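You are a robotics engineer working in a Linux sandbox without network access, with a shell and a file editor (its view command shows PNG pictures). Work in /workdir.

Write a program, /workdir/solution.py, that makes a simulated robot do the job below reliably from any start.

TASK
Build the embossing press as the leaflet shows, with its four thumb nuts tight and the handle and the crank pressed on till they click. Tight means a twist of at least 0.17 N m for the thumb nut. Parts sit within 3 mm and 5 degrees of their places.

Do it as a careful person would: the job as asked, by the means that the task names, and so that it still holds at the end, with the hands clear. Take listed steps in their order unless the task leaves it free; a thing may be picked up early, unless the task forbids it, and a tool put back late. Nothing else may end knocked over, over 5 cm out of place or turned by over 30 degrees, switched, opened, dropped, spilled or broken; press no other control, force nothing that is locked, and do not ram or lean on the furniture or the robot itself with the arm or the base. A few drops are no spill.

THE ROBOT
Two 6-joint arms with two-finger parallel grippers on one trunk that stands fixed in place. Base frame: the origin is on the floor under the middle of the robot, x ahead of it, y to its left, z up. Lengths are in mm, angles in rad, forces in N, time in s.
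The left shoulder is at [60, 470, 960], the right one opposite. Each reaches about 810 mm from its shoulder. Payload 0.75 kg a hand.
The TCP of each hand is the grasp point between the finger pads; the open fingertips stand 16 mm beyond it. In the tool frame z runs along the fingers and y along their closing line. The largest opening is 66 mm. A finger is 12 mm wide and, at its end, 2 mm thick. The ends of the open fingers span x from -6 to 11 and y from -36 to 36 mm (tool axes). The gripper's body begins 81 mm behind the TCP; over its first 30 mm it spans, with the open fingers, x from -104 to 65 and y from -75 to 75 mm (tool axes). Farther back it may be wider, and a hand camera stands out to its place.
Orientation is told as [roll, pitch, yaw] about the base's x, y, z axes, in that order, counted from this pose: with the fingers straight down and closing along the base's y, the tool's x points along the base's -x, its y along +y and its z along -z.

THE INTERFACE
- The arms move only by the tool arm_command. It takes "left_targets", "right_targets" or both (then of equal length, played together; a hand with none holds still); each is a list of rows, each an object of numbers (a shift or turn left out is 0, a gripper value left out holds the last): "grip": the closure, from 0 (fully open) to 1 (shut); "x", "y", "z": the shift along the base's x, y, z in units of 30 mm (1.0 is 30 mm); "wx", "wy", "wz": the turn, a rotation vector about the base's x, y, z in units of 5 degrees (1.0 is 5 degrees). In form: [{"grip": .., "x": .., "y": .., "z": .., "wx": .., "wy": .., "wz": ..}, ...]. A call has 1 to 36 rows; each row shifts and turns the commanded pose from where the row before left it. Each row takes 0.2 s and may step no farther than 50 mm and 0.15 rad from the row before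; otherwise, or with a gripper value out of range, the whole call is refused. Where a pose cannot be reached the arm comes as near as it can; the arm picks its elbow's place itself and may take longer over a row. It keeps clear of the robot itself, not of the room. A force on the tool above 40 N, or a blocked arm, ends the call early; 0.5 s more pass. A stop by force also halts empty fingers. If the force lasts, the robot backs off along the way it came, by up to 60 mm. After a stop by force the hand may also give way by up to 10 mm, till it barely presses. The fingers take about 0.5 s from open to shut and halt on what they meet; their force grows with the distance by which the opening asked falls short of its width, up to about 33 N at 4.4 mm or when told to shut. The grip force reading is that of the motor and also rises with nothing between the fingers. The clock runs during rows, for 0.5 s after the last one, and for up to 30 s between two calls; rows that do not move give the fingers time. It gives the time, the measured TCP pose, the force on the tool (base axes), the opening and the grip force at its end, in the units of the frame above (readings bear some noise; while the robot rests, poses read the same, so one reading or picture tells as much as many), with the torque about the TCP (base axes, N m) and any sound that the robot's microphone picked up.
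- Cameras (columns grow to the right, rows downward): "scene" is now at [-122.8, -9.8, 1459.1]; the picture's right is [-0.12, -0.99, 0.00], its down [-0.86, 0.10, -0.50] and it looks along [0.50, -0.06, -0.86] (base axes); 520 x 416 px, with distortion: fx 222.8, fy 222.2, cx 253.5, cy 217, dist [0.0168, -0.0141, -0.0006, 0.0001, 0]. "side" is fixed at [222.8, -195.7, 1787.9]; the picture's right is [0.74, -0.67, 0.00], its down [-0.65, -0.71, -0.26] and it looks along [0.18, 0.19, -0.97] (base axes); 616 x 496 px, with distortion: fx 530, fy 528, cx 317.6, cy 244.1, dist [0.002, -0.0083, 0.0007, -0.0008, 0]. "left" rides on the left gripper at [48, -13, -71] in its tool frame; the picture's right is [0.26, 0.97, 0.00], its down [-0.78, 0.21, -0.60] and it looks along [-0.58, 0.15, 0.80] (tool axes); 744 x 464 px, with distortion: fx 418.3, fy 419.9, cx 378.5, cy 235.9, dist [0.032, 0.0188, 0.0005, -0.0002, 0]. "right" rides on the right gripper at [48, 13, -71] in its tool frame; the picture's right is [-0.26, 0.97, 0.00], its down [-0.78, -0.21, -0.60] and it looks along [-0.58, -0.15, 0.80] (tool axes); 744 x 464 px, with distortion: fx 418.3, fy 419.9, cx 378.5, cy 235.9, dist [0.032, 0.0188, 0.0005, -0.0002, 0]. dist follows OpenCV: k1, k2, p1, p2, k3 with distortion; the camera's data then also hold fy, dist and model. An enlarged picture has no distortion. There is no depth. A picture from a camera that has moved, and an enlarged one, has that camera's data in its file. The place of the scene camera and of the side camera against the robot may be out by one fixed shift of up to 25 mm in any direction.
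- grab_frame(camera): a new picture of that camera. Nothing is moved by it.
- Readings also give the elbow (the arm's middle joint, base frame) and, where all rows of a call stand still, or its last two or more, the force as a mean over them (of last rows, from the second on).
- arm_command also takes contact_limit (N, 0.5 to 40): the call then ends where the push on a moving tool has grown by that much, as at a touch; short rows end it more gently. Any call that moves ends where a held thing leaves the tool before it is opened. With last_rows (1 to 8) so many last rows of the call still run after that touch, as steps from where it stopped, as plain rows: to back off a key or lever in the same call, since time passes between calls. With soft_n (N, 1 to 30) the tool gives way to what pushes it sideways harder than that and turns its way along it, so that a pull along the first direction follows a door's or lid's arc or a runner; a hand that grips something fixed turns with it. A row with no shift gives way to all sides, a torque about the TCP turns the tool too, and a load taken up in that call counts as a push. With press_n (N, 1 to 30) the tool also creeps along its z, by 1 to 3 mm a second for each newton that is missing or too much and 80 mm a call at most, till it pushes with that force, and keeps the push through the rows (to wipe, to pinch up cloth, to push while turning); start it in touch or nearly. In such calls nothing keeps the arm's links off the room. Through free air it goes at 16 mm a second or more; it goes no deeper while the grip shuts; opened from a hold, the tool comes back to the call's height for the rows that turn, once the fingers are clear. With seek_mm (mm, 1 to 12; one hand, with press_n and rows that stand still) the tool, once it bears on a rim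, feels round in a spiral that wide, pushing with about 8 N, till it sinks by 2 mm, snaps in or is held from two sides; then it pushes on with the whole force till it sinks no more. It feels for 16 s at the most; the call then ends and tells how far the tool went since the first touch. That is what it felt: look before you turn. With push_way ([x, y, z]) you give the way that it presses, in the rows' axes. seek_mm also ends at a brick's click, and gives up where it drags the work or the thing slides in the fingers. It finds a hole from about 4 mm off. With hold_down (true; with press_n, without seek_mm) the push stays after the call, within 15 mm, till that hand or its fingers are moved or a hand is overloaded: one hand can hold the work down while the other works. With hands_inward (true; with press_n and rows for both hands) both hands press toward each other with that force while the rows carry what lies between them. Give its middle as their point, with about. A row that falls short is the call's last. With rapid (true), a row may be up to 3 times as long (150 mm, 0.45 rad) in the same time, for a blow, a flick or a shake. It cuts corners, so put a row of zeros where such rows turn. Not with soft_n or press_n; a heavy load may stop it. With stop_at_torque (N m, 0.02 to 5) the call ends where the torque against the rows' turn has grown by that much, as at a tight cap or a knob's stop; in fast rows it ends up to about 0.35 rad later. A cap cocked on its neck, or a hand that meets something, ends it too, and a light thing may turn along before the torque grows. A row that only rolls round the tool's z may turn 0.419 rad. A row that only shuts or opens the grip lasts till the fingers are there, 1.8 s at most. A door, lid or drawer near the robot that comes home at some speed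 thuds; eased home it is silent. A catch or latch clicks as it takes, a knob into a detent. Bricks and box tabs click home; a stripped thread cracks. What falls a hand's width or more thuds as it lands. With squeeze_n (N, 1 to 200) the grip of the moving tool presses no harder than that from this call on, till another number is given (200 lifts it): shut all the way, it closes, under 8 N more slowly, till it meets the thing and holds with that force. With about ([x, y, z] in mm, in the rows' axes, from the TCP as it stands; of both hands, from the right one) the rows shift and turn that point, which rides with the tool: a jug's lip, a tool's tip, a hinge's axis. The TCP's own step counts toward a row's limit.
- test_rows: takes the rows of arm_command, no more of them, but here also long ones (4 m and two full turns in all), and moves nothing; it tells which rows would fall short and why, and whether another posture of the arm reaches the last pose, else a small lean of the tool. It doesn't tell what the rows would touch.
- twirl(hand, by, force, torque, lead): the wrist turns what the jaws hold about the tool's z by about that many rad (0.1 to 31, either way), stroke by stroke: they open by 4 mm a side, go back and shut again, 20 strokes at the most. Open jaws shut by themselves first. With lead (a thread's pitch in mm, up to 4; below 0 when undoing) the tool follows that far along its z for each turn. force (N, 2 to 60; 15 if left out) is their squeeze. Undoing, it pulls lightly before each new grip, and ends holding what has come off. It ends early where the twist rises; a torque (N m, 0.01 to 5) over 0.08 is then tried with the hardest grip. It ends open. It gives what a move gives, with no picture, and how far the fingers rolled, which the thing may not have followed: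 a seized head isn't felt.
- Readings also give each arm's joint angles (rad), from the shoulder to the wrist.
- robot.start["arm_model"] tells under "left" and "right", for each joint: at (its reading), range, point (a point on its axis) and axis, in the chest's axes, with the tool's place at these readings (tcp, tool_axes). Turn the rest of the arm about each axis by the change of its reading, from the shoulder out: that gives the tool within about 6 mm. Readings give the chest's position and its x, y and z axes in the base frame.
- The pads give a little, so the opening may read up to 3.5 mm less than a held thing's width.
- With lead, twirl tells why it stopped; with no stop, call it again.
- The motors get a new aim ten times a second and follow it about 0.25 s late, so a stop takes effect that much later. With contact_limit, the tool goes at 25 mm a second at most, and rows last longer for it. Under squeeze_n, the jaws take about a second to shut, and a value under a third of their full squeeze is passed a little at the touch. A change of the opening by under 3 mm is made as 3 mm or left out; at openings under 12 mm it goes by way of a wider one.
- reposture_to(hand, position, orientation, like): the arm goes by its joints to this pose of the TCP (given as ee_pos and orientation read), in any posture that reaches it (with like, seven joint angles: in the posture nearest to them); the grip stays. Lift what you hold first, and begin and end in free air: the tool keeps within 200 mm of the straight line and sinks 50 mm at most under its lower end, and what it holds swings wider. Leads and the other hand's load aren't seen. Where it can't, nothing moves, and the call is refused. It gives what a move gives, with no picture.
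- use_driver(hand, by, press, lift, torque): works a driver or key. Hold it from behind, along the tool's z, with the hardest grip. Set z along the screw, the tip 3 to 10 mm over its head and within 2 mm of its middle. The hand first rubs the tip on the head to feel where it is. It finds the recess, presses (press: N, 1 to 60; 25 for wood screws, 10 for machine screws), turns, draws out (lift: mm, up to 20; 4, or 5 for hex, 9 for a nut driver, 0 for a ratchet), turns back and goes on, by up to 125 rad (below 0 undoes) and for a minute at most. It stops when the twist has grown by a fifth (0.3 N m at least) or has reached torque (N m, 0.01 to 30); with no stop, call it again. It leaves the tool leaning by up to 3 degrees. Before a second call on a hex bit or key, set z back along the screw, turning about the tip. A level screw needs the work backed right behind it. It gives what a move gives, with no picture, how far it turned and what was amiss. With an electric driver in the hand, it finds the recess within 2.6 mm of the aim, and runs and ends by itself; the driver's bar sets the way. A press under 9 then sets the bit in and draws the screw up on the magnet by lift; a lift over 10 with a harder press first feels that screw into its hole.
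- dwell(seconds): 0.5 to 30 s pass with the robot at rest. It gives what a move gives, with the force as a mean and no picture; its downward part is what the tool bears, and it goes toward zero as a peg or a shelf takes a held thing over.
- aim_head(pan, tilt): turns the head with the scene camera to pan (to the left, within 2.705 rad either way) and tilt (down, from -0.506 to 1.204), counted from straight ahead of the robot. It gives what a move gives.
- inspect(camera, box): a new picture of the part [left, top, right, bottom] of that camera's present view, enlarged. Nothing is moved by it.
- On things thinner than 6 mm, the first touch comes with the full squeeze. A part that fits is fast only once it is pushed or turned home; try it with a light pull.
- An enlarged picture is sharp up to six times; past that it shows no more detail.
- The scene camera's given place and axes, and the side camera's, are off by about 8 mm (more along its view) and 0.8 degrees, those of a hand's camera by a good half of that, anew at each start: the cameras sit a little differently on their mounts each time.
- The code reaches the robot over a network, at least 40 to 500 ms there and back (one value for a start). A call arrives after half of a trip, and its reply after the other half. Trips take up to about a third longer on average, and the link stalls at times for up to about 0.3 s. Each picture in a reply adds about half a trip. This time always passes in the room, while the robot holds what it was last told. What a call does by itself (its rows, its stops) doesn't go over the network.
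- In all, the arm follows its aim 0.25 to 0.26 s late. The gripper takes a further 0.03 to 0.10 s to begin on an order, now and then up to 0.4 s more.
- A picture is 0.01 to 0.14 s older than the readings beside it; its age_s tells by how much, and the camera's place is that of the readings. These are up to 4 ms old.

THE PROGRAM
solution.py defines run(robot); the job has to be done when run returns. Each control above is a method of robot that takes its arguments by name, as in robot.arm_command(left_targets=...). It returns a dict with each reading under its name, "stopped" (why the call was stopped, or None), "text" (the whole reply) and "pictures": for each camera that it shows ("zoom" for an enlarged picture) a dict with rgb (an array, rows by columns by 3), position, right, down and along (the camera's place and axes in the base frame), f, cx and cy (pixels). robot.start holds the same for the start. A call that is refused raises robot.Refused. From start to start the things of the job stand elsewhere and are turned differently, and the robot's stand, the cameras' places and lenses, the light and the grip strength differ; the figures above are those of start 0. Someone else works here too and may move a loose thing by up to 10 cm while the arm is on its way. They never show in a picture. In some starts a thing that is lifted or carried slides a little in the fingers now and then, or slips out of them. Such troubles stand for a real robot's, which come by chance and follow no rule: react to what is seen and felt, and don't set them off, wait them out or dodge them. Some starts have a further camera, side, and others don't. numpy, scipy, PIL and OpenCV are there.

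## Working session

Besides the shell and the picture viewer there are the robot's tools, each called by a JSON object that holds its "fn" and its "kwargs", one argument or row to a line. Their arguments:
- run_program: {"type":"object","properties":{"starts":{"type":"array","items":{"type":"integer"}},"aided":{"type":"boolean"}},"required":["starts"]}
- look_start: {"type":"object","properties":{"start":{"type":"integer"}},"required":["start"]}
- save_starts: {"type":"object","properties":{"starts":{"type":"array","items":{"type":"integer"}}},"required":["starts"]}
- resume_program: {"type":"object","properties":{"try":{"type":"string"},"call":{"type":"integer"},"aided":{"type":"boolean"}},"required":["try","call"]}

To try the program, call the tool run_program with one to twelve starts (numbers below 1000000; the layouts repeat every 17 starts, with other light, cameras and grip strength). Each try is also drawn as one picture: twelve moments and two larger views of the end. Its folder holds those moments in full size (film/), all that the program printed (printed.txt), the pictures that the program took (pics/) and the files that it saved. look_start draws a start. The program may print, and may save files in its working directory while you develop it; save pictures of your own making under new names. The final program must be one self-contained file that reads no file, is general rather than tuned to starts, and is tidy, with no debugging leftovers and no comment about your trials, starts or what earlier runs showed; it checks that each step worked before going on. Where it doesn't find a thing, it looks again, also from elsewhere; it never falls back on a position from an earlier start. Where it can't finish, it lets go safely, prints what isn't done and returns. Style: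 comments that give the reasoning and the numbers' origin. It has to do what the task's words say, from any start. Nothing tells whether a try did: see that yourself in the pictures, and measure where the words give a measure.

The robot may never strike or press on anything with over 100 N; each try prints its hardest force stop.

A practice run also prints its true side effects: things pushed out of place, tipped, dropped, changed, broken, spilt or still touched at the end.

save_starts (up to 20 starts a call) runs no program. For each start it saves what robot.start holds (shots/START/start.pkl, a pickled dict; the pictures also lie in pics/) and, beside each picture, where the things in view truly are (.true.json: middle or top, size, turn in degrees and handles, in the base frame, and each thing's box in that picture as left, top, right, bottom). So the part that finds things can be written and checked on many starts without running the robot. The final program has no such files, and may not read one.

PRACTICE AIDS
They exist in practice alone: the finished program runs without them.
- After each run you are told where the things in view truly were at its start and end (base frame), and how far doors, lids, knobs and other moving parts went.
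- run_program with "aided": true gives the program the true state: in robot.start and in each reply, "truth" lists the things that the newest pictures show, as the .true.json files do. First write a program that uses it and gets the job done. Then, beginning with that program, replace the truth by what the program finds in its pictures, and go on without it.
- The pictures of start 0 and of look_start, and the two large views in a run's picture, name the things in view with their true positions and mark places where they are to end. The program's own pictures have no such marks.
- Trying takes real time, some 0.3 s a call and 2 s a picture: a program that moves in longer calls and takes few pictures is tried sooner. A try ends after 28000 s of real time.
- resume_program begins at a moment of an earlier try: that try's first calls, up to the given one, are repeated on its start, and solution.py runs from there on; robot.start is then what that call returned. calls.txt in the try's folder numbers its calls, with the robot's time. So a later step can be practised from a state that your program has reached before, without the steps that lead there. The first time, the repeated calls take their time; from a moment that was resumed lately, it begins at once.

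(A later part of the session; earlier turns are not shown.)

```bash
cd /workdir; cat src/m_job.py src/k_base.py
```

```text
# ----------------------------------------------------------------------------------------------
# The job.
# ----------------------------------------------------------------------------------------------

BRIDGE_TOP, THREAD_START, LEAD = 97.0, 102.7, 1.0      # a nut slides down to the thread, then takes 5.7 turns
NUT_DOWN = BRIDGE_TOP - THREAD_START
TIGHT = 0.27            # N m over the twist of a running nut: the task's 0.17, and the reading's error twice
RUNNING_SQUEEZE = 15    # N; the fingers slip round a nut at about 0.2 N m with it
NUT_STEP = 7.5 * DEG
WRIST_ON_AXIS = -1.0    # degrees of lean that put the wrist over the pads, so that only the last joint turns


def pokes(opening, yaws):
    """Tool poses with the fingertips on a face whose normal is z; leaning, their lower corner is at its origin."""
    return [Grasp(ORIGIN, opening, yaw, lean, cost=abs(lean) / 4, pad=np.r_[PAD[0] - np.clip(lean / 2, -5, 5), 0, TIP])
            for yaw in yaws for lean in range(-50, 51, 5)]


class Job(Fitter):
    @property
    def clicks(self):
        return sum(arm.clicks for arm in self.arms)

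    def stroke(self, seat):
        """The arm that can turn a nut furthest at one go, and its tool's poses for that in the seat's axes."""
        turns = np.array([turn(-Z * NUT_STEP * k) for k in range(96)])
        obstacles, strokes = self.obstacles(seat.part), []
        for arm, lean in itertools.product(self.arms, (WRIST_ON_AXIS, -8, 8, -16, 16, -24, 24, -32, 32, -40, 40)):
            tools = turns @ Grasp((0, 0, 8 + abs(lean) / 25), 0, 0, lean).T
            q, room = arm.postures(np.array([seat.at(-6), seat.at(30)])[:, None] @ tools)
            good = (room.min(0) > 0.15) & (np.abs(np.diff(q[0], axis=0, prepend=q[0, :1])).max(1) < 0.5)
            for k in np.flatnonzero(good):
                good[k] = hand_room(obstacles, seat.at(-5) @ tools[k], 33) > 0.5
            for run in np.split(np.arange(96), np.flatnonzero(~good)):
                if len(run) > 8:
                    worth = len(run) - abs(lean) / 2 + 4 * self.setbacks * self.chance.random()
                    strokes.append((worth, arm, tools[run[1:]]))
        if not strokes:
            raise Trouble("no arm can turn the nut")
        return max(strokes, key=lambda stroke: stroke[0])[1:]

    def screw_down(self, seat):
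        """Run the nut down with a light grip till it stops, then turn it on in small steps with the
        full grip till the wrist's torque shows that it is tight."""
        if self.setbacks:
            self.mount(seat)
        nut, (arm, tools) = seat.part, self.stroke(seat)
        self.travel(arm, within_reach(arm, self.standoff(arm, seat.at(seat.height) @ tools[0])), WIDEST)
        self.stand_by(arm, seat, seat.at(0) @ tools[::4])
        self.sits(arm, seat, SLIPS[0])
        running, snug = [0, 0], seat.height < NUT_DOWN + 0.5
        for _ in range(6 + int(400 / len(tools))):
            start = seat.at(max(seat.height, NUT_DOWN))
            arm.slide(start @ tools[0], pitch=5, opening=35)
            arm.settle(start @ tools[0], 0.8)
            arm.grip(0, FULL_SQUEEZE if snug else RUNNING_SQUEEZE)
            if not 20 < arm.opening < 26:
                raise Trouble("the fingers missed the nut")
            angles = np.arange(1, 20) * 2 * DEG if snug else np.arange(2, len(tools), 2) * NUT_STEP
            stroke = start @ np.array([flat_pose(0, 0, -LEAD * a / (2 * np.pi), -a) for a in (0, *angles)]) @ tools[0]
            path = arm.postures(stroke[1:], arm.q)[0]
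            width, proving, tight = arm.opening, snug, False
            is_near = seat.height - LEAD * angles[-1] / (2 * np.pi) < NUT_DOWN + 0.6
            for piece in np.array_split(np.arange(len(path)), len(path) if proving else is_near * len(path) // 3 + 1):
                arm.play(path[piece], free=False, rapid=True)
                running += [arm.twist][:len(running) < 10]
                twist = arm.twist - np.clip(np.median(running), -0.05, 0.1)
                tight, snug = proving and twist > TIGHT, twist > 0.1 or arm.opening > width + 0.6
                if tight or (snug and not proving) or arm.opening < 20:
                    break
            arm.relax()
            arm.grip(35)
            height = max(seat.height - LEAD * angles[piece[-1]] / (2 * np.pi), NUT_DOWN)
            nut.local = shifted(nut.local, Z * (height - seat.height))
            snug |= height == NUT_DOWN and not proving
            if tight:
                self.let_go(arm)
                self.sits(arm, seat, SLIPS[0], spread(0.2, 3, 1, 1))
                if seat.height < NUT_DOWN + 1.5:
                    return
                raise Trouble("the nut binds before it is down")
            # The open fingers swing back above the nut, where they can catch neither on it nor on the bridge.
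            back = pose(16 * Z) @ stroke[piece[-1] + 1::-1]
            back = np.r_[back[:1], back[:1], back[:-1:1 + 5 * proving], back[-1:]]
            arm.play(arm.postures(back, arm.q)[0], rapid=True)
            if not self.glance(arm.other.camera, self.base, NUDGED, SHOVED):
                self.lose(self.base)
        raise Trouble("the nut doesn't get tight")

    def poke_for(self, arms, face, grasps, shun=()):
        """The best arm and pose to press on a face with, clear of the given balls."""
        obstacles, off, grips = self.obstacles(), face @ pose(4 * Z), np.array([grasp.T for grasp in grasps])
        costs = self.holding_costs(np.array([face, face @ pose(25 * Z)]), grips, self.liking(grasps))
        for side, index in zip(*np.unravel_index(np.argsort(costs, axis=None), costs.shape)):
            arm, grasp = self.arms[side], grasps[index]
            if (arm in arms and costs[side, index] < np.inf and hand_room(obstacles, off @ grasp.T, grasp.width) > 2.5
                    and all(apart(balls(arm, arm.postures(face @ grasp.T)[0]), other) > 20 for other in shun)):
                return arm, grasp
        raise Trouble("no hand can press there")

    def press(self, arm, part, face, grasp, forces):
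        """Set the fingertips on a face of the part, and press ever harder till it clicks."""
        self.travel(arm, self.standoff(arm, part.T @ face @ grasp.T), WIDEST)
        views = [arm.camera.look()]
        self.see(views, self.base, NUDGED, SHOVED)
        self.see(views, part, SLIPS[0])
        arm.grip(grasp.width, FULL_SQUEEZE)
        clicks, face = arm.clicks, part.T @ face
        arm.slide(face @ pose(12 * Z) @ grasp.T, pitch=6)
        arm.settle(face @ pose(5 * Z) @ grasp.T, 1)
        arm.slide(face @ pose(-Z) @ grasp.T, pitch=2, free=False)
        q = arm.postures(face @ pose(-2 * Z) @ grasp.T, arm.q)[0]
        for force in forces:
            if arm.clicks == clicks and norm(arm.force) < 35:       # at 40 N the robot backs off
                arm.play([q], free=False, push=-force * face[:3, 2])

    def ease_off(self, arm):
        arm.relax()
        arm.slide(within_reach(arm, self.standoff(arm, arm.T)), pitch=6, free=False)
        arm.grip(WIDEST)

    def snap_on(self, seat, face, grasps, clicks, bridge):
        """Mount the handle or the crank and press it home. A level push would shift the press, so
        the other hand holds that down meanwhile."""
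        self.mount(seat)
        if self.clicks > clicks:
            return
        arm, grasp = self.poke_for(self.arms, seat.part.T @ face, grasps)
        other = arm.other
        if seat.way is X:
            top, shun = pose((-15, 0, 8)), [balls(arm, arm.postures(seat.part.T @ face @ grasp.T)[0])]
            _, hold = self.poke_for([other], bridge.T @ top, pokes(0, range(0, 360, 15)), shun)
            self.press(other, bridge, top, hold, (8, 15, 22))
            other.busy = True
        self.press(arm, seat.part, face, grasp, range(3, 37, 3))        # the task gives 5 to 25 N
        self.ease_off(arm)
        if other.busy:
            other.busy = False
            self.ease_off(other)
        self.belief.unsettle(self.base, NUDGED)
        self.belief.unsettle(seat.part, SLIPS[1] / 4)
        if self.clicks == clicks:
            raise Trouble(f"the {seat.kind} doesn't click")

    def steps(self):
        """The leaflet's steps in their order; each is named before it is done."""
        def mounted(*seats):
            for seat in seats:
                self.persist(self.mount, seat)
            return [seat.part for seat in seats]

        def in_frames(kind, z, short):
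            """They hug the outer side, since a roller doesn't fit between two that stand inward.
            Over a roller they are let go short, where the inner finger would meet it."""
            return mounted(*[Seat(kind, [frame], Z * z, FRAME_HEIGHT - z, short, hug=1.8 * side * X)
                             for side, frame in zip(SIDES, frames)])

        def on_base(kind, places, z, top, **options):
            return [Seat(kind, [self.base], (x, y, z), top - z, **options) for x, y in places]

        yield "the base"
        self.survey()
        for step in (self.calibrate, self.clear_bench, self.set_base):
            self.persist(step)
        yield "the side frames"
        frames = mounted(*on_base("frame", [(a * STUD_X, 0) for a in SIDES], PLATE_TOP, STUD_TOP))
        for roller_, z, short in (("steel roller", SILL, 0), ("brass roller", SILL + BLOCK_HEIGHT, 2.5)):
            yield f"the {roller_} with its blocks"
            mounted(Seat(roller_, in_frames("block", z, short), (-0.5, 0, AXLE), 19, facing=Y))  # its body comes first
        yield "the pads"
        in_frames("pad", SILL + 2 * BLOCK_HEIGHT, short=4)
        yield "the guard and the feed plates"
        # Over its pins the guard would pass 1 mm from the pad's lips, but 3.5 mm from the gears behind it.
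        mounted(*on_base("guard", [(GUARD_X + 0.5, 0)], PLATE_TOP, PIN_TOP, berth=-1.4 * X))
        mounted(*on_base("feed plate", [(0, b * FEED_Y) for b in SIDES], PLATE_TOP, PIN_TOP, short=2))
        yield "the bridge"
        # The guard is 3 mm taller than the frames and within the bridge's play, so the bridge is kept away from it.
        bridge, = mounted(*on_base("bridge", [(0, 0)], PLATE_TOP + FRAME_HEIGHT, STUD_TOP, slack=1.7, hug=1.8 * X))
        yield "the thumb nuts"
        crosswise = [(a * STUD_X, a * b * STUD_Y) for b, a in PAIRS]
        for seat in on_base("nut", crosswise, THREAD_START, STUD_TOP):
            mounted(seat)
            self.persist(self.screw_down, seat)
        yield "the crank"
        self.persist(self.snap_on, Seat("crank", self.of_kind("steel roller"), X * 85, 14, slack=7, way=X, facing=Z),
                     pose(X * 20.2, rot(Y * np.pi / 2)), pokes(0, range(0, 360, 15)), self.clicks, bridge)
        yield "the handle"
        self.persist(self.snap_on, Seat("handle", [bridge], Z * 8, 6.5, slack=4),
                     pose(Z * 31), pokes(36, (90, 270)), self.clicks, bridge)

    def finish(self):
        """Set down what a hand still holds, and take both hands away."""
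        self.recover()
        for arm in self.arms:
            with suppress(Trouble):
                if arm.held:
                    obstacles, grip = self.obstacles(arm.held), inv(arm.held.local)
                    spots = self.spots(arm.held) + self.homes[arm.held]
                    self.put_down(arm, max(spots, key=lambda s: arm.reaches(s.poses @ grip) * 50
                                           + hand_room(obstacles, s.T @ grip, arm.opening + 8)).T)
            with suppress(Trouble):
                self.park(arm)


def run(robot):
    job, doing = Job(robot), None
    try:
        for doing in job.steps():
            print(f"Next: {doing}.")
        print("The press is built.")
    except Trouble as trouble:
        print(f"Not done: {doing} and all that follows in the leaflet, because {trouble}.")
    finally:
        job.finish()


# ----------------------------------------------------------------------------------------------
# Setting the base where both arms reach all of it. It is too heavy to lift, so it is drawn along
# by a stud and follows like a trailer. Places on the table are complex numbers here.
# ----------------------------------------------------------------------------------------------

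STUDS = [complex(a * STUD_X, b * STUD_Y) for a, b in PAIRS]
FOOT = np.array([complex(x, y) for x in np.linspace(-102, 84, 11) for y in np.linspace(-62, 62, 8)
                 if x in (-102, 84) or abs(y) == 62])
HANDIEST = 345 + 10j        # midway between the arms, and as near to them as the robot's deck allows the hands


def trail(stud, angle, run):
    """Where the base goes (places and headings, in its own axes) on an arc of that turn and length.
    Friction acts at about 60 mm from the plate's middle, so the point that can't go sideways lies
    60 ** 2 / r behind the middle when the stud is r ahead of it."""
    middle, shares = FOOT.mean(), np.linspace(0, 1, 7)
    ahead = (stud - middle) / abs(stud - middle)
    axle = middle - ahead * 60 ** 2 / abs(stud - middle)
    headings = np.exp(1j * angle * shares)
    chords = run * shares * np.sinc(angle * shares / (2 * np.pi)) * np.sqrt(headings)
    return axle + ahead * chords - axle * headings, headings


def on_top(place, heading):
    return flat_pose(place.real, place.imag, TABLE, np.angle(heading))


DRAGS = list(itertools.product(STUDS, np.arange(-80, 81, 10) * DEG, range(-120, 121, 20)))
TRAILS = np.array([trail(*drag) for drag in DRAGS])


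def stud_grasps(stud):
    grasps = [Grasp((stud.real, stud.imag, z), 6, yaw, lean, cost=z / 15)
              for z in (36, 56) for yaw in range(0, 360, 20) for lean in range(-45, 46, 15)]
    hand, base = fingers(20) + PALM, cloud(SHAPES["base"], 2)
    return [grasp for grasp in grasps if gap(hand, grasp.T, base) > 4]


class Bench(Hands):
    def hemmed(self, places, headings, spare=0):
        """How much room would be lacking to put the crank on. Its knob comes in lower than the right tray's rim, from
        160 mm off the base's middle; the hand that presses it, 280 mm off, has to stay clear of the robot's deck."""
        middle, heading = complex(*self.trays[1].T[:2, 3]), complex(*self.trays[1].T[:2, 0])
        knobs = (places + np.multiply.outer((120, 140, 160), headings) - middle) / heading
        beside_tray = np.maximum(np.abs(knobs.real) - 155, np.abs(knobs.imag) - 130).min(0)
        return np.maximum(15 + spare - beside_tray, 0) + np.maximum(200 + spare - (places + 280 * headings).real, 0)

    def stand_for_press(self, floor):
        """The handiest free place. The crank's end points at the right shoulder: the arms are stiff
        only along their reach, and so each can also lean as its parts let it."""
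        places = (np.arange(330, 620, 5)[:, None] + 1j * np.arange(-200, 100, 5)).ravel()
        headings = complex(*self.arms[1].chain.shoulder[:2]) - places
        headings /= np.abs(headings)
        feet = places[:, None] + headings[:, None] * FOOT
        lack = np.maximum(18 - floor.room(feet.real, feet.imag).min(1), 0) + self.hemmed(places, headings, spare=10)
        best = np.argmin(np.abs(places - HANDIEST) + 10 * lack)
        return places[best], headings[best]

    def hold_for(self, index, grasps):
        """The best arm and grasp for a drag, with their cost."""
        poses = np.array([self.base.T @ shifted(on_top(*state), -Z * TABLE) for state in TRAILS[index].T[::2]])
        grips = np.array([grasp.T for grasp in grasps])
        stud = apply(grips[0], PAD)
        pull = unit(apply(inv(poses[0]) @ poses[1], stud) - stud)       # best across the fingers, or the stud rolls out
        costs = self.holding_costs(poses, grips, [grasp.cost for grasp in grasps])
        costs += 6 * (1 - np.abs(grips[:, :3, 1] @ pull))
        side, best = np.unravel_index(costs.argmin(), costs.shape)
        return costs.min(), self.arms[side], grasps[best], poses

    def next_drag(self, floor, goal, facing, toll):
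        """The first of up to four drags that bring the base to the goal, by a beam search; None if it is there."""
        def left(places, headings):
            askew = np.abs(np.angle(headings / facing))
            return np.abs(places - goal) / 10 + askew / (6 * DEG) + self.hemmed(places, headings) / 2

        def room(places, headings):
            feet = places[..., None] + headings[..., None] * FOOT
            return floor.room(feet.real, feet.imag).min(-1)

        places, headings = np.array([[complex(*self.base.T[:2, 3])], [np.exp(1j * yaw_of(self.base.T))]])
        best = (left(places, headings)[0] + 0.3 * max(10 - room(places, headings)[0], 0), None)
        studs = np.array([drag[0] for drag in DRAGS])
        efforts = toll + np.abs(np.diff(TRAILS[:, 0] + TRAILS[:, 1] * studs[:, None])).sum(1) / 150
        grasps, obstacles = {stud: stud_grasps(stud) for stud in STUDS}, self.obstacles(self.base)
        spent, firsts, holds = np.zeros(1), None, {}
        for _ in range(4):
            ends = places[:, None] + headings[:, None] * TRAILS[:, 0, -1], headings[:, None] * TRAILS[:, 1, -1]
            source, drag = np.divmod(np.argsort(spent[:, None] + efforts + left(*ends), axis=None)[:6000], len(DRAGS))
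            places, headings = (places[source, None] + headings[source, None] * TRAILS[drag, 0],
                                headings[source, None] * TRAILS[drag, 1])
            # The base strays from its arc by up to 15 mm, so less room than that costs ever more.
            spent = spent[source] + efforts[drag] + (np.maximum(16 - room(places, headings)[:, 1:], 0) ** 2).mean(1) / 8
            places, headings = places[:, -1], headings[:, -1]
            keep = np.argsort(spent + left(places, headings))[:150]
            if firsts is None:
                for k in keep:
                    cost, arm, grasp, poses = self.hold_for(drag[k], grasps[studs[drag[k]]])
                    holds[drag[k]] = (arm, grasp, TRAILS[drag[k]])
                    is_free = min(hand_room(obstacles, T @ grasp.T, 20) for T in poses) > 8
                    spent[k] += 0.3 * cost - 1 if is_free else np.inf
            firsts = (drag if firsts is None else firsts[source])[keep]
            places, headings, spent = places[keep], headings[keep], spent[keep]
            totals = spent + left(places, headings)
            if totals.min() < best[0]:
                best = (totals.min(), holds[firsts[totals.argmin()]])
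        return best[1]

    def drag(self, arm, grasp, states):
        self.close_on(arm, self.base, grasp)
        tools = [self.base.T @ shifted(on_top(*state), -Z * TABLE) @ grasp.T for state in states.T]
        try:
            for start, goal in zip(tools, tools[1:]):       # the bare base slides at about 5 N
                path = arm.line(arm.postures(start, arm.q)[0], goal, pitch=7, room=-0.1)
                if path:
                    arm.play(path, free=False, push=5 * unit(goal[:3, 3] - start[:3, 3]))
        finally:
            T = arm.T @ inv(grasp.T)
            self.belief.put(self.base, flat_pose(*T[:2, 3], TABLE, yaw_of(T)), spread(6, 0.05, 0.05, 5))
        self.let_go(arm)
        self.look_down(arm, apply(self.base.T, Z * 30), 290)
        self.check_base(arm, NUDGED, spread(15, 0.01, 0.01, 12))

    def clear_bench(self):
        """Move the parts that lie on the table where the base has to pass or to stand."""
        place = self.stand_for_press(Floor(self, self.trays))[0]
        way = [Thing("base", on_top(at, np.exp(1j * yaw))) for yaw in np.arange(0, 360, 30) * DEG
               for at in np.linspace(complex(*self.base.T[:2, 3]), place, 3)]
        swept = [s for thing in way for s in thing.body[:1]]
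        for part in sorted(self.parts, key=lambda part: part.holder is None):
            if part.kind in KIT and (part.holder or (self.ground(part.corners)[0] < TABLE + TRAY_FLOOR
                                                     and gap(swept, np.eye(4), cloud(part.body)) < 10)):
                self.find_lost(part.kind)
                spots = self.spots(part, *way) or (part.holder and self.homes[part])
                if spots:       # else the base has to go round it
                    arm, halt = self.fetch([part], spots)
                    self.put_down(arm, halt.T)

    def set_base(self):
        """Each drag has to gain more than the one before, so that the base isn't shunted for ever."""
        self.find_lost("base")
        for toll in np.arange(2, 12, 0.6):
            floor = Floor(self, [part for part in self.parts if part not in (self.base, self.table)])
            hold = self.next_drag(floor, *self.stand_for_press(floor), toll)
            if hold is None:
                break
            self.drag(*hold)
```

```bash
cd /workdir; cat src/j_hands.py
```

```text
# ----------------------------------------------------------------------------------------------
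# Ways to hold each part, and plans that bring it from where it lies to where it belongs. Where no
# grasp suits both ends, the part is set down on the way and taken anew, by either arm.
# ----------------------------------------------------------------------------------------------

PAD = np.array([3.65, 0, 12])       # the middle of where the fingertips touch, in the tool's axes
STEEPEST = 70 * DEG                 # at more lean the hand's body comes too near the table
ALL_ROUND, FROM_ABOVE = np.arange(-180, 180, 7.5), np.arange(-60, 61, 7.5)
# What a part may do in the fingers: creep, slide a little, or swing round.
SLIPS = spread(0.2, 0.2, 0.3, 0.3), spread(2, 3, 3, 3), spread(4, 6, 10, 6)


class Grasp:
    """The tool's pose in a part's axes: its pads at a point, closing along y when yaw is 0,
    leaning about the closing line, and tipped across it (degrees)."""

    def __init__(self, point, width, yaw=0.0, lean=0.0, tip=0.0, cost=0.0, pad=PAD):
        axes = rot(Z * yaw * DEG) @ DOWN @ rot(X * tip * DEG) @ rot(Y * lean * DEG)
        self.T, self.width, self.cost = pose(point, axes) @ pose(-pad), width, cost


def pinches(axis, width, points, cost=0.0, tips=(0, -5, 5, -10, 10), leans=ALL_ROUND):
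    """Grasps on two flat faces across an axis. The fingers' faces slant by 5.6 degrees, so a small tip is harmless."""
    return [Grasp(point, width, 90 * (axis is X) + half, lean, (90 + half) * (axis is Z) + tip, cost + (tip / 6) ** 2)
            for point in points for half in (0, 180) for tip in tips for lean in leans]


def round_pinches(width, points, depth, tips, leans=FROM_ABOVE, cost=0.0):
    """Grasps on a rod along x, with the pads that far past its axis."""
    return [Grasp(point, width, half, lean, tip, cost, PAD - Z * depth)
            for point in points for half in (0, 180) for tip in tips for lean in leans]


def roller_grasps(width):
    return (round_pinches(width, [ORIGIN], 4, range(-30, 31, 10))
            + round_pinches(width, [ORIGIN], 1, range(-50, 51, 5), FROM_ABOVE[4:-4], 1))


def plate_grasps(side):
    """An upright finger would meet the brass roller, so the hand is tipped away from it, just so
    far that it shuts along the diagonal of the plate's section: that gives the plate no twist."""
    return [Grasp((0, 0, 36), 44.7, half, lean, 13 * side, pad=PAD - 2 * Z)
            for half in (0, 180) for lean in FROM_ABOVE[3:-3]]


GRASPS = {
    "frame": pinches(X, 16, [(0, b * STUD_Y, 55) for b in SIDES])
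             + pinches(Y, 22.8, [(0, b * 24.6, 60) for b in SIDES], 1),
    # A block's slot is just narrower than a finger, which could wedge in it; so it is taken 3 mm off its middle.
    "block": pinches(X, 23.2, [(0, 3, 14)]) + pinches(X, 23.2, [(0, -3, 16.5)], 0.5)
             + pinches(Y, 34, [(0, 0, 14)], 6, [0]),
    "pad": pinches(X, 23.2, [(0, 0, 9)], leans=FROM_ABOVE) + pinches(X, 23.2, [(0, 0, 6)], 1)
           + pinches(Y, 34, [(a * 9, 0, 6) for a in SIDES], 6, [0]),
    "steel roller": roller_grasps(27),
    "brass roller": roller_grasps(26.4),
    "guard": pinches(Y, 41, [(0, 0, 62), (0, 0, 68)]) + pinches(X, 17, [(0, b * 18, 70) for b in SIDES], 3, [0]),
    "feed plate": plate_grasps(1) + plate_grasps(-1) + pinches(Y, 44, [(0, 0, 35)], leans=FROM_ABOVE)
                  + pinches(Y, 44, [(x, 0, 36) for x in (0, -20, 20)], 2, [0])
                  + pinches(Y, 14, [(a * FEED_X, 0, 14) for a in SIDES], 4)
                  + pinches(Z, 10, [(a * 18, b * 14, 36) for a, b in PAIRS], 2),
    "bridge": pinches(Y, 44, [(0, 0, 3)], leans=FROM_ABOVE) + pinches(Y, 44, [(0, 0, 5)], 0.3, leans=FROM_ABOVE),
    "nut": [Grasp((0, 0, 6.5 + abs(lean) / 20), 23.6, yaw, lean) for yaw in range(0, 360, 15) for lean in FROM_ABOVE]
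           + [Grasp((0, 0, 9), 23.6, yaw, lean, cost=2) for yaw in range(0, 360, 30) for lean in ALL_ROUND],
    "handle": pinches(Y, 14, [(0, 0, 26)], leans=FROM_ABOVE)
              + pinches(Z, 9.7, [(x, 2 * b, 26) for x in (0, -8, 8, -15, 15) for b in SIDES], tips=(0, -7, 7))
              + pinches(Z, 37.5, [(a * 30, b, 12.25) for a, b in PAIRS], 4, [0])
              + pinches(X, 15.6, [(a * 30, b, z) for a, b in PAIRS for z in (4, 6, 8)], tips=[0]),
    "crank": pinches(Y, 16, [(11, 0, 0)], leans=ALL_ROUND[12:-11])
             + round_pinches(15.6, [(36, 0, -33)], -1, range(-180, 180, 10)),
}
# Which side may be up when a part is set down, if not just its top.
STANDS = {"frame": [Z, X, -X, Y, -Y], "block": [Z, Y, -Y, X, -Z], "pad": [Z, Y, X], "guard": [Z, X, -X],
          "handle": [Y, -Y], **{kind: RESTS[kind] for kind in ("nut", "crank", "feed plate")}}
FINGER_CORNERS, PALM_CORNERS = corners_of(fingers(0)), corners_of(PALM)


@functools.cache
def grasps_for(kind):
    """Those grasps in which the hand meets the part with its pads alone."""
    part = cloud(SHAPES[kind], 2)
    return [grasp for grasp in GRASPS[kind] if gap(fingers(grasp.width + 4) + PALM, grasp.T, part) > 0]


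class Halt:
    """A pose at which a part is taken or let go, and the shift by which it leaves or comes."""

    def __init__(self, T, away=30 * Z, spare=9.0, toll=0.0, floor=TABLE, swing=0):
        self.T, self.poses, self.floor, self.swing = T, np.array([T, shifted(T, away)]), floor, swing
        self.spare, self.toll = spare + 0.5 * abs(swing), toll     # how much wider the fingers must open, and a cost
        self.known_for = self.over_floor = self.costs = None       # what the grasps cost here, once worked out

    def askew(self, grips):
        """The fingers may come askew by the swing (degrees), and turn the part by shutting."""
        R = rot(self.T[2, :3] * self.swing * DEG)
        pads, turned = grips[..., :3, :3] @ PAD + grips[..., :3, 3], pose(axes=R) @ grips
        turned[..., :3, 3] += pads - pads @ R.T
        return turned

    def tool(self, grasp):
        return self.T @ self.askew(grasp.T)

    def floor_room(self, grips, widths):
        up = self.T[2] @ grips
        tips = (up[:, :3] @ FINGER_CORNERS.T).min(1) - np.abs(up[:, 1]) * (widths + self.spare) / 2
        return up[:, 3] - self.floor + np.minimum(tips, (up[:, :3] @ PALM_CORNERS.T).min(1) - 8)


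def cramp(room):
    """The cost of having only so much room; the soft arm puts up with a little overlap."""
    return np.where(room > -2.5, 2 * np.maximum(1.5 - room, 0), np.inf)


def cheapest(costs, tolls, goals, legs):
    """The cheapest way from halt 0 to one of the halts 1 to goals, given what each hold costs at
    each halt: its cost, and for each leg the first halt, the hold and the last halt."""
    spent = np.array([0] + [np.inf] * (len(costs) - 1), costs.dtype)
    ways, best = [[]] * len(costs), (np.inf, [])
    for _ in range(legs):
        reached = np.r_[0, np.flatnonzero(spent + tolls.min() < best[0])]
        taken = spent[reached, None] + costs[reached]
        brought = taken.min(0) + costs
        holds, spent = brought.argmin(1), brought.min(1) + tolls
        sources = reached[taken[:, holds].argmin(0)]
        ways = [ways[source] + [(source, hold, halt)] for halt, (source, hold) in enumerate(zip(sources, holds))]
        best = min(best, *zip(spent[1:1 + goals], ways[1:]), key=lambda way: way[0])
        spent[:1 + goals] = np.inf
    return best


def hand_room(obstacles, T, opening):
    """The hand's clearance; its body is less well placed than its fingertips and wants 6 mm more."""
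    return min(obstacles.clearance(fingers(opening), T), obstacles.clearance(PALM, T) - 6)


def catches(others, T, width):
    """Whether the fingers, as they shut on a part, come up against one of the others, such as a tray's rim."""
    return others.clearance(fingers(width), T) < min(others.clearance(fingers(width + 9), T) - 0.7, 2.5)


class Floor:
    """How far each place on the table is from its edges and from the given things, in cells of 2 mm."""

    def __init__(self, survey, things):
        cells = WORKPLACE[0] + 2 * np.mgrid[:310, :620, :1].T[0]
        behind = cells[..., 0] > max(tray_.corners[:, 0].max() for tray_ in survey.trays)      # not the job's room
        free = (survey.on_table(cells) & ~behind).astype(np.uint8).copy()
        for thing in (thing for thing in things if not thing.lost):
            cv2.fillConvexPoly(free, cv2.convexHull(((thing.corners - WORKPLACE[0])[:, :2] / 2).astype(np.int32)), 0)
        outside, inside = (cv2.distanceTransform(mask, cv2.DIST_L2, 5) for mask in (free, 1 - free))
        self.distance = 2 * (outside - inside)

    def room(self, x, y):
        return self.distance[np.clip((y - WORKPLACE[0, 1]) / 2, 0, 619).astype(int),
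                             np.clip((x - WORKPLACE[0, 0]) / 2, 0, 309).astype(int)]


class Hands(Mover):
    def __init__(self, robot):
        super().__init__(robot)
        self.setbacks = 0
        self.homes = {}     # where each part was first taken from, as it can always go back there

    def liking(self, grasps):
        """The grasps' own costs, shuffled a little after a setback so that another is tried."""
        return np.array([grasp.cost for grasp in grasps]) + self.chance.random(len(grasps)) * min(self.setbacks, 3)

    def holding_costs(self, poses, grips, extra):
        """For each arm and each of the grips (tool poses), what it costs to hold a thing at all these poses."""
        leans = lean_of(poses[0] @ grips)
        usable = (leans < STEEPEST) & np.isfinite(extra)
        tools = poses[:, None] @ grips[usable]
        tools = np.r_[tools, backed(tools[:1], 55)]
        costs = np.full((2, len(grips)), np.inf)
        for row, arm in zip(costs, self.arms):
            q, room = arm.postures(tools)
            jumps = np.where(np.abs(q - q[0]).max((0, 2), initial=0) < 2.5, 0, np.inf)    # past a joint's end
            row[usable] = strain(q, room).max(0) + jumps + 2 * leans[usable] + 2 * leans[usable] ** 2
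        return costs + extra

    def spots(self, part, *shun):
        """A few free and level places to set the part down at, in all turns that fit there. The far
        part of the left tray and all of the right one bear holders, so they aren't used."""
        floor = Floor(self, [p for p in (*self.parts, *shun) if p not in (part, self.table, self.trays[0])])
        places = np.mgrid[280:660:15, -300:560:15, :1].reshape(3, -1).T
        stands = [resting(part.kind, up, ORIGIN, yaw * DEG)
                  for up in STANDS.get(part.kind, [Z]) for yaw in range(0, 360, 20)]
        outline = np.r_[corners_of(part.solids)[::2], cloud(part.solids, 8)[:, :3]]
        feet = [apply(T, outline) for T in stands]
        rooms = np.array([floor.room(places[:, :1] + f[:, 0], places[:, 1:2] + f[:, 1]).min(1) for f in feet]).T
        far = np.max([norm((places - arm.chain.shoulder)[:, :2]) for arm in self.arms], axis=0)
        chosen, halts = {}, []
        for index in np.argsort(0.15 * far - np.minimum(rooms, 45).mean(1)):
            place = places[index]
            if len(chosen) == 10 or any(norm(place - other) < 60 for other in chosen.values()):
                continue
            for k in np.flatnonzero(rooms[index] > 15):
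                level, plain = self.ground(place + 1.1 * feet[k])
                if plain and (level == TABLE or apply(inv(self.trays[0].T), place + feet[k])[:, 0].max() < 50):
                    chosen[index], toll = place, 0.06 * max(45 - rooms[index, k], 0)
                    halts.append(Halt(shifted(stands[k], place + Z * level), toll=toll, floor=level))
        return halts

    def plan(self, part, goals, spots=(), swing=0):
        """The cost of the best way to one of the goals, and its first leg: arm, grasp and where it ends.
        Clearances are slow to work out, so only those of the way that looks best are, till it stays best."""
        grasps, halts = list(grasps_for(part.kind)), [Halt(part.T, swing=swing), *goals, *spots]
        checked = {(0, len(grasps))}
        if part.holder in self.arms:
            grasps.append(Grasp(ORIGIN, part.holder.opening + 1))
            grasps[-1].T = inv(part.local)
        grips, widths = np.array([grasp.T for grasp in grasps]), np.array([grasp.width for grasp in grasps])
        own = self.liking(grasps)
        for halt in halts:
            if halt.known_for != (len(grips), grips[-1].tobytes()):
                halt.known_for = (len(grips), grips[-1].tobytes())
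                halt.over_floor = cramp(halt.floor_room(grips, widths))
                halt.costs = self.holding_costs(halt.poses, halt.askew(grips), halt.over_floor)
        costs = np.array([halt.costs + own / 2 for halt in halts], np.float32)
        costs[0, :, widths + halts[0].spare > WIDEST] = np.inf
        for line in part.barred:
            costs[0, :, np.abs((part.T @ grips)[:, :3, 1] @ line) > 0.75] += 12
        if part.kind == "crank":        # held by its knob, it hides the shaft from the hand's camera
            costs[1:1 + len(goals), :, (grips @ np.r_[PAD, 1])[:, 2] < -20] += 15
        if part.holder in self.arms:
            costs[0] = np.inf
            costs[0, self.arms.index(part.holder), -1] = 0
            costs[1:1 + len(goals), :, -1] += 2 * part.holder.slip + 6 * self.setbacks     # a fresh grasp may do better
        obstacles = [self.obstacles(), self.obstacles(part)]
        tolls = np.array([8 + halt.toll for halt in halts], np.float32)
        while len(checked) < 2500:
            total, legs = cheapest(costs.reshape(len(halts), -1), tolls, len(goals), 4 if spots else 1)
            fresh = {(halt, hold % len(grasps)) for first, hold, last in legs for halt in (first, last)} - checked
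            if not legs:
                break
            if not fresh:
                side, index = divmod(legs[0][1], len(grasps))
                return total, self.arms[side], grasps[index], halts[legs[0][2]]
            if len(checked) > 20:       # in a tight place, the next best grasps there are checked in one go
                fresh |= {(halt, index) for halt, _ in fresh for index in np.argsort(costs[halt].min(0))[:12]} - checked
            for halt, index in fresh:
                tool, width = halts[halt].tool(grasps[index]), widths[index]
                room = hand_room(obstacles[min(halt, 1)], tool, width + halts[halt].spare)
                cost = max(cramp(room) - min(halts[halt].over_floor[index], 8) - 2 * (halt > len(goals)), 0)
                cost += 7 * (halt == 0 and catches(obstacles[1], tool, width))
                # A finger that bears on the press keeps the part from going home.
                costs[halt, :, index] += cost + 15 * max(-0.7 - room, 0) * (0 < halt <= len(goals))
            checked |= fresh
        return np.inf, None, None, None

    def fetch(self, parts, goals):
        """Get the handiest of these parts into a grasp that suits one of the goals: gives the arm and that goal."""
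        for _ in range(6):
            (cost, *leg), part = min(((self.plan(part, goals), part) for part in parts), key=lambda p: p[0][0])
            swing, spots = 0, self.spots(part) + self.homes.get(part, []) if cost > 20 else ()  # two easy legs cost 20
            for angle in (0, -15, 15, -30, 30, -45, 45):
                if cost > (45 if angle else 20):
                    other, *first = self.plan(part, goals, spots, angle)
                    if other + abs(angle) / 3 < cost:
                        cost, leg, swing = other + abs(angle) / 3, first, angle
            if cost == np.inf or part.misses > 3:
                if part.holder in self.arms:
                    self.set_aside(part.holder)
                else:
                    self.shove(part)
                break
            arm, grasp, halt = leg
            if arm.held is not part:
                self.take(arm, part, grasp, swing)
            if halt in goals:
                return arm, halt
            self.put_down(arm, halt.T)
            parts = [part]
        raise Trouble(f"there is no way to take the {parts[0].kind}")

    def shoves(self, arm, part, others):
        """Ways to move a part with the shut fingertips, toward the arm and into the open: each with its cost, the
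        fingers' force and the tool's first and last pose. They push it from behind or, if it is too flat to tip
        over, drag it by the middle of its nearest broad stretch."""
        outward, dots = unit((part.middle - arm.chain.shoulder) * (1, 1, 0)), cloud(part.body)
        leans = np.array([flat_pose(0, 0, 0, np.arctan2(outward[1], outward[0])) @ turn(-Y * lean * DEG)
                          @ pose(axes=DOWN) @ pose(-PAD) for lean in range(-20, 61, 2)])
        low, high = part.corners.min(0), part.corners.max(0)
        core = np.mgrid[tuple(map(slice, low, high, [1.5] * 3))].reshape(3, -1).T
        depths = depth_in(part.body, core)
        broad = np.argmax(depths - 0.05 * core @ outward)
        for way, across in (rot(Z * angle * DEG).T[:2] for angle in range(0, 360, 15)):
            starts = [(core[broad] + (depths[broad] + 6) * Z, 80, 1.5 * way - 3 * Z)] * int(high[2] - low[2] < 26)
            for offset in range(-30, 31, 15):
                met = np.abs((dots[:, :3] - part.middle) @ across - offset) < dots[:, 3] + 4
                if met.sum() > 4:
                    behind = ((part.middle - dots[met, :3]) @ way + dots[met, 3]).max() + 14
                    start = np.r_[part.middle[:2], max(part.middle[2], low[2] + 8)] + offset * across - behind * way
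                    starts.append((start, 55, ORIGIN))
            moved = shifted(part.T, 40 * way + max(2, TABLE + 2 - low[2]) * Z)
            loss = 5 * way @ outward - 3 * others.clearance(part.solids, moved)
            for start, length, force in starts:
                tools = np.array([pose(start), pose(start + length * way)])[:, None] @ leans
                costs = 0.3 * strain(*arm.postures(tools)).max(0) + 4 * lean_of(leans)
                yield costs.min() + loss + 2 * self.chance.random(), force, *tools[:, costs.argmin()]

    def shove(self, part):
        """Move a part that no grasp suits; it has to be found anew after that."""
        arm = min(self.arms, key=lambda a: norm(a.chain.shoulder - part.middle))
        self.look_down(arm, part.middle, 200)
        part.misses += 1
        if not self.glance(arm.camera, part, NUDGED, spread(5, 3, 6, 8)) and part.misses <= 3:
            self.lose(part)
        everything, others = self.obstacles(), self.obstacles(part)
        for cost, force, start, goal in sorted(self.shoves(arm, part, others), key=lambda shove: shove[0]):
            over = pose(-2.5 * force * Z)
            if cost < np.inf and hand_room(everything, over @ start, 0) > 1 and all(
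                    hand_room(others, T, 0) > 1 for T in np.linspace(start, goal, 5)):
                self.travel(arm, within_reach(arm, backed(over @ start, 45)), 0)
                arm.slide(backed(over @ start, 10), pitch=5)
                arm.settle(over @ start, 1.5)
                part.lost, part.misses, part.barred = True, 0, []
                arm.slide(start, pitch=2.5, free=False, push=force * Z)
                arm.slide(goal, pitch=4, free=False, push=force)
                return arm.slide(within_reach(arm, shifted(arm.T, 40 * Z)), pitch=6)

    def standoff(self, arm, T):
        """A pose behind T at which the fingers can open wide, so that the camera sees what is between them."""
        obstacles = self.obstacles()
        poses = [backed(T, distance) for distance in (55, 75, 100, 40)]
        return max(poses, key=lambda P: min(hand_room(obstacles, P, WIDEST), 8)
                   + 100 * (arm.reaches(P) and arm.line(arm.postures(P)[0], T) is not None))

    def close_on(self, arm, part, grasp, swing=0):
        """Look at the part from nearby, go in round it, and shut the fingers."""
        planned = Halt(part.T, swing=swing).tool(grasp)
        self.travel(arm, self.standoff(arm, planned), WIDEST)
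        part.misses += part is not self.base
        # A shiny part may show poorly from close by, so it is trusted when it has just been found again.
        vouched, self.vouched = part is self.vouched and (part.solids[0].colour != "black" or part.misses > 3), None
        if not self.glance(arm.camera, part, NUDGED, spread(5, 3, 6, 8)) and not vouched:
            self.lose(part)
        for other in self.parts:        # its neighbours are known less well, from the head's camera
            if other.kind in KIT and other is not part and not other.holder:
                if gap(fingers(grasp.width + 14), Halt(part.T, swing=swing).tool(grasp), cloud(other.body)) < 6:
                    self.glance(arm.camera, other, NUDGED, spread(5, 1, 2, 8))
        halt, obstacles, others = Halt(part.T, swing=swing), self.obstacles(), self.obstacles(part)
        goal = halt.tool(grasp)
        spare = max(halt.spare + np.r_[5, 2, -1], key=lambda s: min(hand_room(obstacles, goal, grasp.width + s), 2))
        if (hand_room(obstacles, goal, grasp.width + spare) < -3 or norm(goal[:3, 3] - planned[:3, 3]) > 25
                or catches(others, goal, grasp.width) > catches(others, planned, grasp.width)):
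            raise Trouble(f"the {part.kind} lies otherwise than it seemed")
        arm.slide(backed(goal, max(norm(arm.T[:3, 3] - goal[:3, 3]) - 15, 25)), pitch=5, opening=grasp.width + spare)
        arm.slide(backed(goal, 2), pitch=5)
        arm.settle(goal, 0.9)
        is_short = arm.miss(goal) > 2.5
        arm.grip(0, FULL_SQUEEZE)
        if abs(arm.opening + 1 - grasp.width) > 3.5:        # the pads give by about 1 mm
            part.barred += [goal[:3, 1]] * int(is_short)
            self.belief.unsettle(part, SHOVED)
            part.lost = part.misses > 1
            raise Trouble(f"the fingers missed the {part.kind}")
        part.misses, part.barred = 0, []

    def take(self, arm, part, grasp, swing):
        self.close_on(arm, part, grasp, swing)
        self.homes.setdefault(part, [Halt(part.T @ like, toll=2) for like in LIKE.get(part.kind, [np.eye(4)])])
        T = Halt(part.T, swing=swing).tool(grasp) @ inv(grasp.T)
        self.belief.put(part, T, spread(1.2 + abs(swing) / 10, 1, 2, 2), arm)
        arm.held, arm.grasp, arm.width = part, grasp, arm.opening
        self.lift(arm)
        self.glance(arm.camera, part, *SLIPS)

    def lift(self, arm, way=Z):
        """Draw the held part straight out till it is free to go to all sides."""
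        part, obstacles = arm.held, self.obstacles(arm.held)
        around = [shifted(part.T, (a * 12, b * 12, 0)) for a, b in PAIRS]
        rise = next((h for h in range(25, 125, 10)
                     if all(obstacles.clearance(part.solids, shifted(T, way * h)) > 6 for T in around)), 125)
        arm.slide(within_reach(arm, shifted(arm.T, way * rise)), pitch=4, free=False)

    def let_go(self, arm):
        """Take the strain off, open a little, and draw the fingers back before they open wide."""
        arm.held = None
        arm.relax()
        arm.grip(arm.opening + 7)
        goal = within_reach(arm, self.standoff(arm, arm.T))
        arm.slide(within_reach(arm, backed(arm.T, 20)), pitch=4, free=False)
        arm.slide(goal)
        arm.grip(WIDEST)

    def put_down(self, arm, T):
        part = arm.held
        self.travel(arm, within_reach(arm, shifted(T, Z * 25) @ inv(part.local)))
        self.glance(arm.camera, part, *SLIPS)
        arm.settle(shifted(T, Z * 8) @ inv(part.local), 2)
        end = max(-1.5, (part.T - T)[2, 3] - 12)        # no harder than about 12 N, if it already bears on something
        arm.slide(shifted(T, Z * end) @ inv(part.local), pitch=2.5, free=False)
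        self.belief.put(part, T, spread(2, 0.5, 0.5, 3))
        self.let_go(arm)
        if not self.glance(arm.camera, part, NUDGED, spread(6, 1, 3, 12)):
            self.lose(part)

    def set_aside(self, arm):
        """Lay down a part whose place in the fingers isn't known: lower it at a free spot till it bears."""
        part = arm.held
        reach = norm(part.corners - apply(arm.T, PAD)).max()
        lowest = np.array([flat_pose(*apply(spot.T, middle_of(part.solids))[:2], spot.floor + TIP + 2,
                                     yaw_of(spot.T @ inv(part.local) @ pose(axes=DOWN))) @ pose(axes=DOWN)
                           for spot in self.spots(part) + self.homes[part]])
        costs = sum(strain(*arm.postures(pose(Z * height) @ lowest)) for height in (0, reach))
        goal = lowest[np.argmin(costs + 1e-3 * np.arange(len(costs)))]
        self.travel(arm, shifted(goal, Z * reach))
        for height in np.arange(0, reach, 6)[::-1]:
            arm.slide(shifted(goal, Z * height), pitch=3, free=False)
            if arm.T[2, 3] > goal[2, 3] + height + 5:
                break
        self.belief.put(part, part.T, SHOVED)
        part.lost = True
        self.let_go(arm)
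```

```bash
cd /workdir; cat src/b_shapes.py; ls runs | tail -20; cat runs/061_start79/printed.txt
```

```text
# ----------------------------------------------------------------------------------------------
# The kit. Sizes (mm) were measured on the parts in enlarged pictures. Every part's own axes are
# those it has in the press: x along the rollers toward the crank, z up, the origin under its
# middle (rollers and crank: on the axis).
# ----------------------------------------------------------------------------------------------

SIDES = (-1, 1)
PAIRS = list(itertools.product(SIDES, SIDES))
ORIGIN = np.zeros(3)
STUD_X, STUD_Y, STUD_TOP = 66.0, 26.0, 110.0
PLATE_TOP, PIN_TOP = 16.0, 26.3
FEED_X, FEED_Y, GUARD_X, GUARD_Y = 36.0, 39.0, -88.2, 28.0
FRAME_HEIGHT, SILL, BLOCK_HEIGHT, AXLE = 73.0, 6.0, 28.0, 22.3
TRAY_FLOOR = 6.0


def guide_lips(height, colour):
    return [box((a * 8.7, a * 11.6), (b * 12.5, b * 17), (0, height), colour, pitch=1.5) for a, b in PAIRS]


def roller(colour, radius, end):
    return [rod(X, ORIGIN, (-54, 54), radius, colour), rod(X, ORIGIN, (-80, -54), 5, "steel"),
            rod(X, ORIGIN, (54, end), 5, "steel"), rod(X, ORIGIN, (-88, -80), 15, "white")]


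def tray(*holders):
    return joined(box((-155, 155), (-130, 130), (0, TRAY_FLOOR), "wood", pitch=5),
                  *[box((a * 151, a * 155), (-130, 130), (TRAY_FLOOR, 10), "wood", pitch=4) for a in SIDES],
                  *[box((-151, 151), (b * 126, b * 130), (TRAY_FLOOR, 10), "wood", pitch=4) for b in SIDES], *holders)


SHAPES = {
    "base": joined(
        box((-102, 84), (-62, 62), (2, PLATE_TOP), "teal", 2.0, pitch=3),
        box((-80, 60), (-40, 40), (0, 2), "teal", pitch=80),
        *[rod(Z, (a * STUD_X, b * STUD_Y, 0), (PLATE_TOP, STUD_TOP), 2.5, "steel", (0, 0.8), pitch=3)
          for a, b in PAIRS],
        *[rod(Z, (a * FEED_X, b * FEED_Y, 0), (PLATE_TOP, PIN_TOP), 2.3, "steel", (0, 0.8)) for a, b in PAIRS],
        *[rod(Z, (GUARD_X, b * GUARD_Y, 0), (PLATE_TOP, PIN_TOP), 2.3, "steel", (0, 0.8)) for b in SIDES]),
    "frame": joined(
        *[box((-8, 8), (b * 13.2, b * 36), (0, FRAME_HEIGHT), "teal", 0.05, [(0, b * STUD_Y, 3.3)]) for b in SIDES],
        box((-8, 8), (-13.2, 13.2), (0, SILL), "teal", 0.05)),
    "block": joined(
        box((-11.6, 11.6), (-5.6, 5.6), (0, 17.3), "bronze", pitch=1.5),
        *[box((-11.6, 11.6), (b * 5.6, b * 12.5), (0, BLOCK_HEIGHT), "bronze", pitch=1.5) for b in SIDES],
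        *guide_lips(BLOCK_HEIGHT, "bronze")),
    "pad": joined(box((-11.6, 11.6), (-12.5, 12.5), (0, 10), "black", pitch=1.5), *guide_lips(10, "black")),
    "steel roller": joined(*roller("steel", 13.5, 83), rod(X, ORIGIN, (83, 99), 4, "steel", (0, 1))),
    "brass roller": joined(*roller("brass", 13.2, 80)),
    "guard": joined(
        box((-8.5, -5.5), (-20.5, 20.5), (0, 76), "red", 0.6),
        box((-5.5, 8.5), (-20.5, 20.5), (74, 76), "red", 0.6),
        *[box((-5.5, 8.5), (b * 18.5, b * 20.5), (0, 74), "red", 0.6) for b in SIDES],
        *[rod(Z, (-0.5, b * GUARD_Y, 0), (0, 14), 7, "red", bore=3.3) for b in SIDES]),
    "feed plate": joined(
        box((-50, 50), (-22, 22), (31, 41), "white", 1.0),
        *[rod(Z, (a * FEED_X, 0, 0), (0, 31), 7, "white", bore=3.3) for a in SIDES]),
    "bridge": joined(
        box((-52, 52), (-22, 22), (0, 8), "teal", holes=[(a * 30, 0, 3.4) for a in SIDES]),
        *[box((a * 52, a * 78), (-36, 36), (0, 8), "teal", holes=[(a * STUD_X, b * STUD_Y, 3.5) for b in SIDES])
          for a in SIDES]),
    "nut": joined(rod(Z, ORIGIN, (4, 14), 12.2, "yellow", bore=3.3, pitch=1.5), rod(Z, ORIGIN, (0, 4), 6, "yellow")),
    "handle": joined(
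        box((-38.2, 38.2), (-7, 7), (21.3, 31), "black", 2.5),
        *[box((a * 22.2, a * 37.8), (-7, 7), (0, 23.3), "black", 1.2) for a in SIDES],
        *[rod(Z, (a * 30, 0, 0), (-6.5, 0), 2.8, "black", (0.3, 0)) for a in SIDES]),
    "crank": joined(
        rod(X, ORIGIN, (0, 14.2), 8, "black", bore=4.3),
        box((14.2, 20.2), (-7.8, 7.8), (-41, 8), "black", 2),
        rod(X, (0, 0, -33), (20.2, 44.2), 7.8, "red", (0, 2.3))),
    "tray": tray(),
    "small parts' tray": tray(*[box((x - 6, x + 6), (b * 3.5 - 93, b * 8.5 - 93), (TRAY_FLOOR, 13), "wood")
                                for x in (68, 128) for b in SIDES]),
    "leaflet": placed([box((0, 3), (-210, 210), (0, 310), "white", pitch=8)], turn(Y * 32 * DEG)),
    "table": [box((0, 700), (-400, 400), (-25, 0), "steel", pitch=8)],     # its origin is on the near edge
}
KIT = {"frame": 2, "guard": 1, "bridge": 1, "feed plate": 2, "brass roller": 1, "steel roller": 1, "crank": 1,
       "block": 4, "nut": 4, "handle": 1, "pad": 2}       # tall and plain ones first, as they hide the others

# Which of a part's directions can be up when it lies by itself; the first are those in which it is laid out.
RESTS = {"frame": [Z, X, Y, -Z], "block": [Z, -Z, X, Y], "pad": [Z, X, Y], "nut": [Z, -Z, X],
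         "crank": [Y, -Y, (0.92, 0, 0.4)], "guard": [Z, X, -X, (0, 0.98, 0.2), (0, -0.98, 0.2)],
         "feed plate": [Z, -Z, (0, 0.9, 0.42), (0.975, 0, 0.22)], "handle": [Y, Z, -Z]}
# The turns after which a part is as before.
HALF_TURNS = [np.eye(4), turn(Z * np.pi)]
LIKE = {"tray": HALF_TURNS, "frame": HALF_TURNS, "block": HALF_TURNS, "pad": HALF_TURNS, "feed plate": HALF_TURNS,
        "bridge": HALF_TURNS, "handle": HALF_TURNS, "nut": [turn(Z * k * np.pi / 6) for k in range(12)]}


def corners_of(solids):
    return np.concatenate([s.corners for s in solids])


def middle_of(solids):
    corners = corners_of(solids)
    return (corners.min(0) + corners.max(0)) / 2


def resting(kind, up, place, yaw):
    """The pose of a part that lies with that direction up, its middle over the place."""
    axis = np.cross(up, Z)
    R = rot(Z * yaw) @ rot((unit(axis) if axis.any() else X) * np.arccos(unit(up)[2]))
    corners = corners_of(SHAPES[kind]) @ R.T
    low, high = corners.min(0), corners.max(0)
    return pose(place - np.r_[(low + high)[:2] / 2, low[2]], R)


TIP = 16.0      # the fingertips stand this far beyond the TCP


def finger(side):
    """A shut finger in the tool's axes, as the hand camera shows it: a wedge, its knuckle and its foot."""
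    wedge = [(-1.3, 0.1, TIP), (8.6, 0.1, TIP), (-1.3, 2.05, TIP), (8.6, 2.05, TIP),
             (-26.7, 7.1, -56.7), (23.5, 7.1, -56.4), (-26.7, 18.3, -56.7), (23.5, 32.4, -56.4)]
    knuckle = [(16.3 + 11.3 * np.cos(a), y, -50.5 + 11.3 * np.sin(a))
               for a in np.linspace(-0.9, 1.3, 6) for y in (6.7, 26.5)] + [(3, 6.7, -66), (3, 26.5, -66)]
    foot = box((-30, 28), (side * 7, side * 35), (-81, -58), "black")
    return [hull(np.array(corners) * (1, side, 1), "black") for corners in (wedge, knuckle)] + [foot]


FINGERS = {side: finger(side) for side in SIDES}


@functools.cache
def fingers(opening):
    return [s for side in SIDES for s in placed(FINGERS[side], pose(Y * side * opening / 2))]


# The rest of a hand: the fingers' rail, the housings on both sides, and the wrist.
PALM = [box((-40, 40), (-75, 75), (-125, -81), "black"),
        box((-104, -30), (-26, 26), (-150, -70), "black"), box((25, 68), (-35, 35), (-115, -64), "black"),
        box((-45, 45), (-45, 45), (-235, -125), "black")]
057_start9
058_start39
058_start41
058_start42
058_start44
058_start51
058_start60
059_start60
060_start55
060_start63
060_start70
060_start77
060_start81
060_start82
061_start40
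061_start52
061_start54
061_start66
061_start79
061_start87
Next: the base.
Next: the side frames.
Next: the steel roller with its blocks.
Setback: stopped in row 7 (left hand): the held thing left the tool; the commanded pose is now the measured one.
Next: the brass roller with its blocks.
Next: the pads.
Next: the guard and the feed plates.
Setback: the left arm doesn't reach.
Next: the bridge.
Next: the thumb nuts.
Next: the crank.
Setback: the crank has slid in the fingers.
Setback: the left arm doesn't reach.
Setback: the crank has slid in the fingers.
Setback: the crank has slid in the fingers.
Setback: the left arm doesn't reach.
Setback: the crank has slid in the fingers.
Setback: the left arm doesn't reach.
Setback: the crank has slid in the fingers.
Setback: the crank has slid in the fingers.
Setback: the crank has slid in the fingers.
Next: the handle.
Setback: there is no way to take the handle.
The press is built.
```

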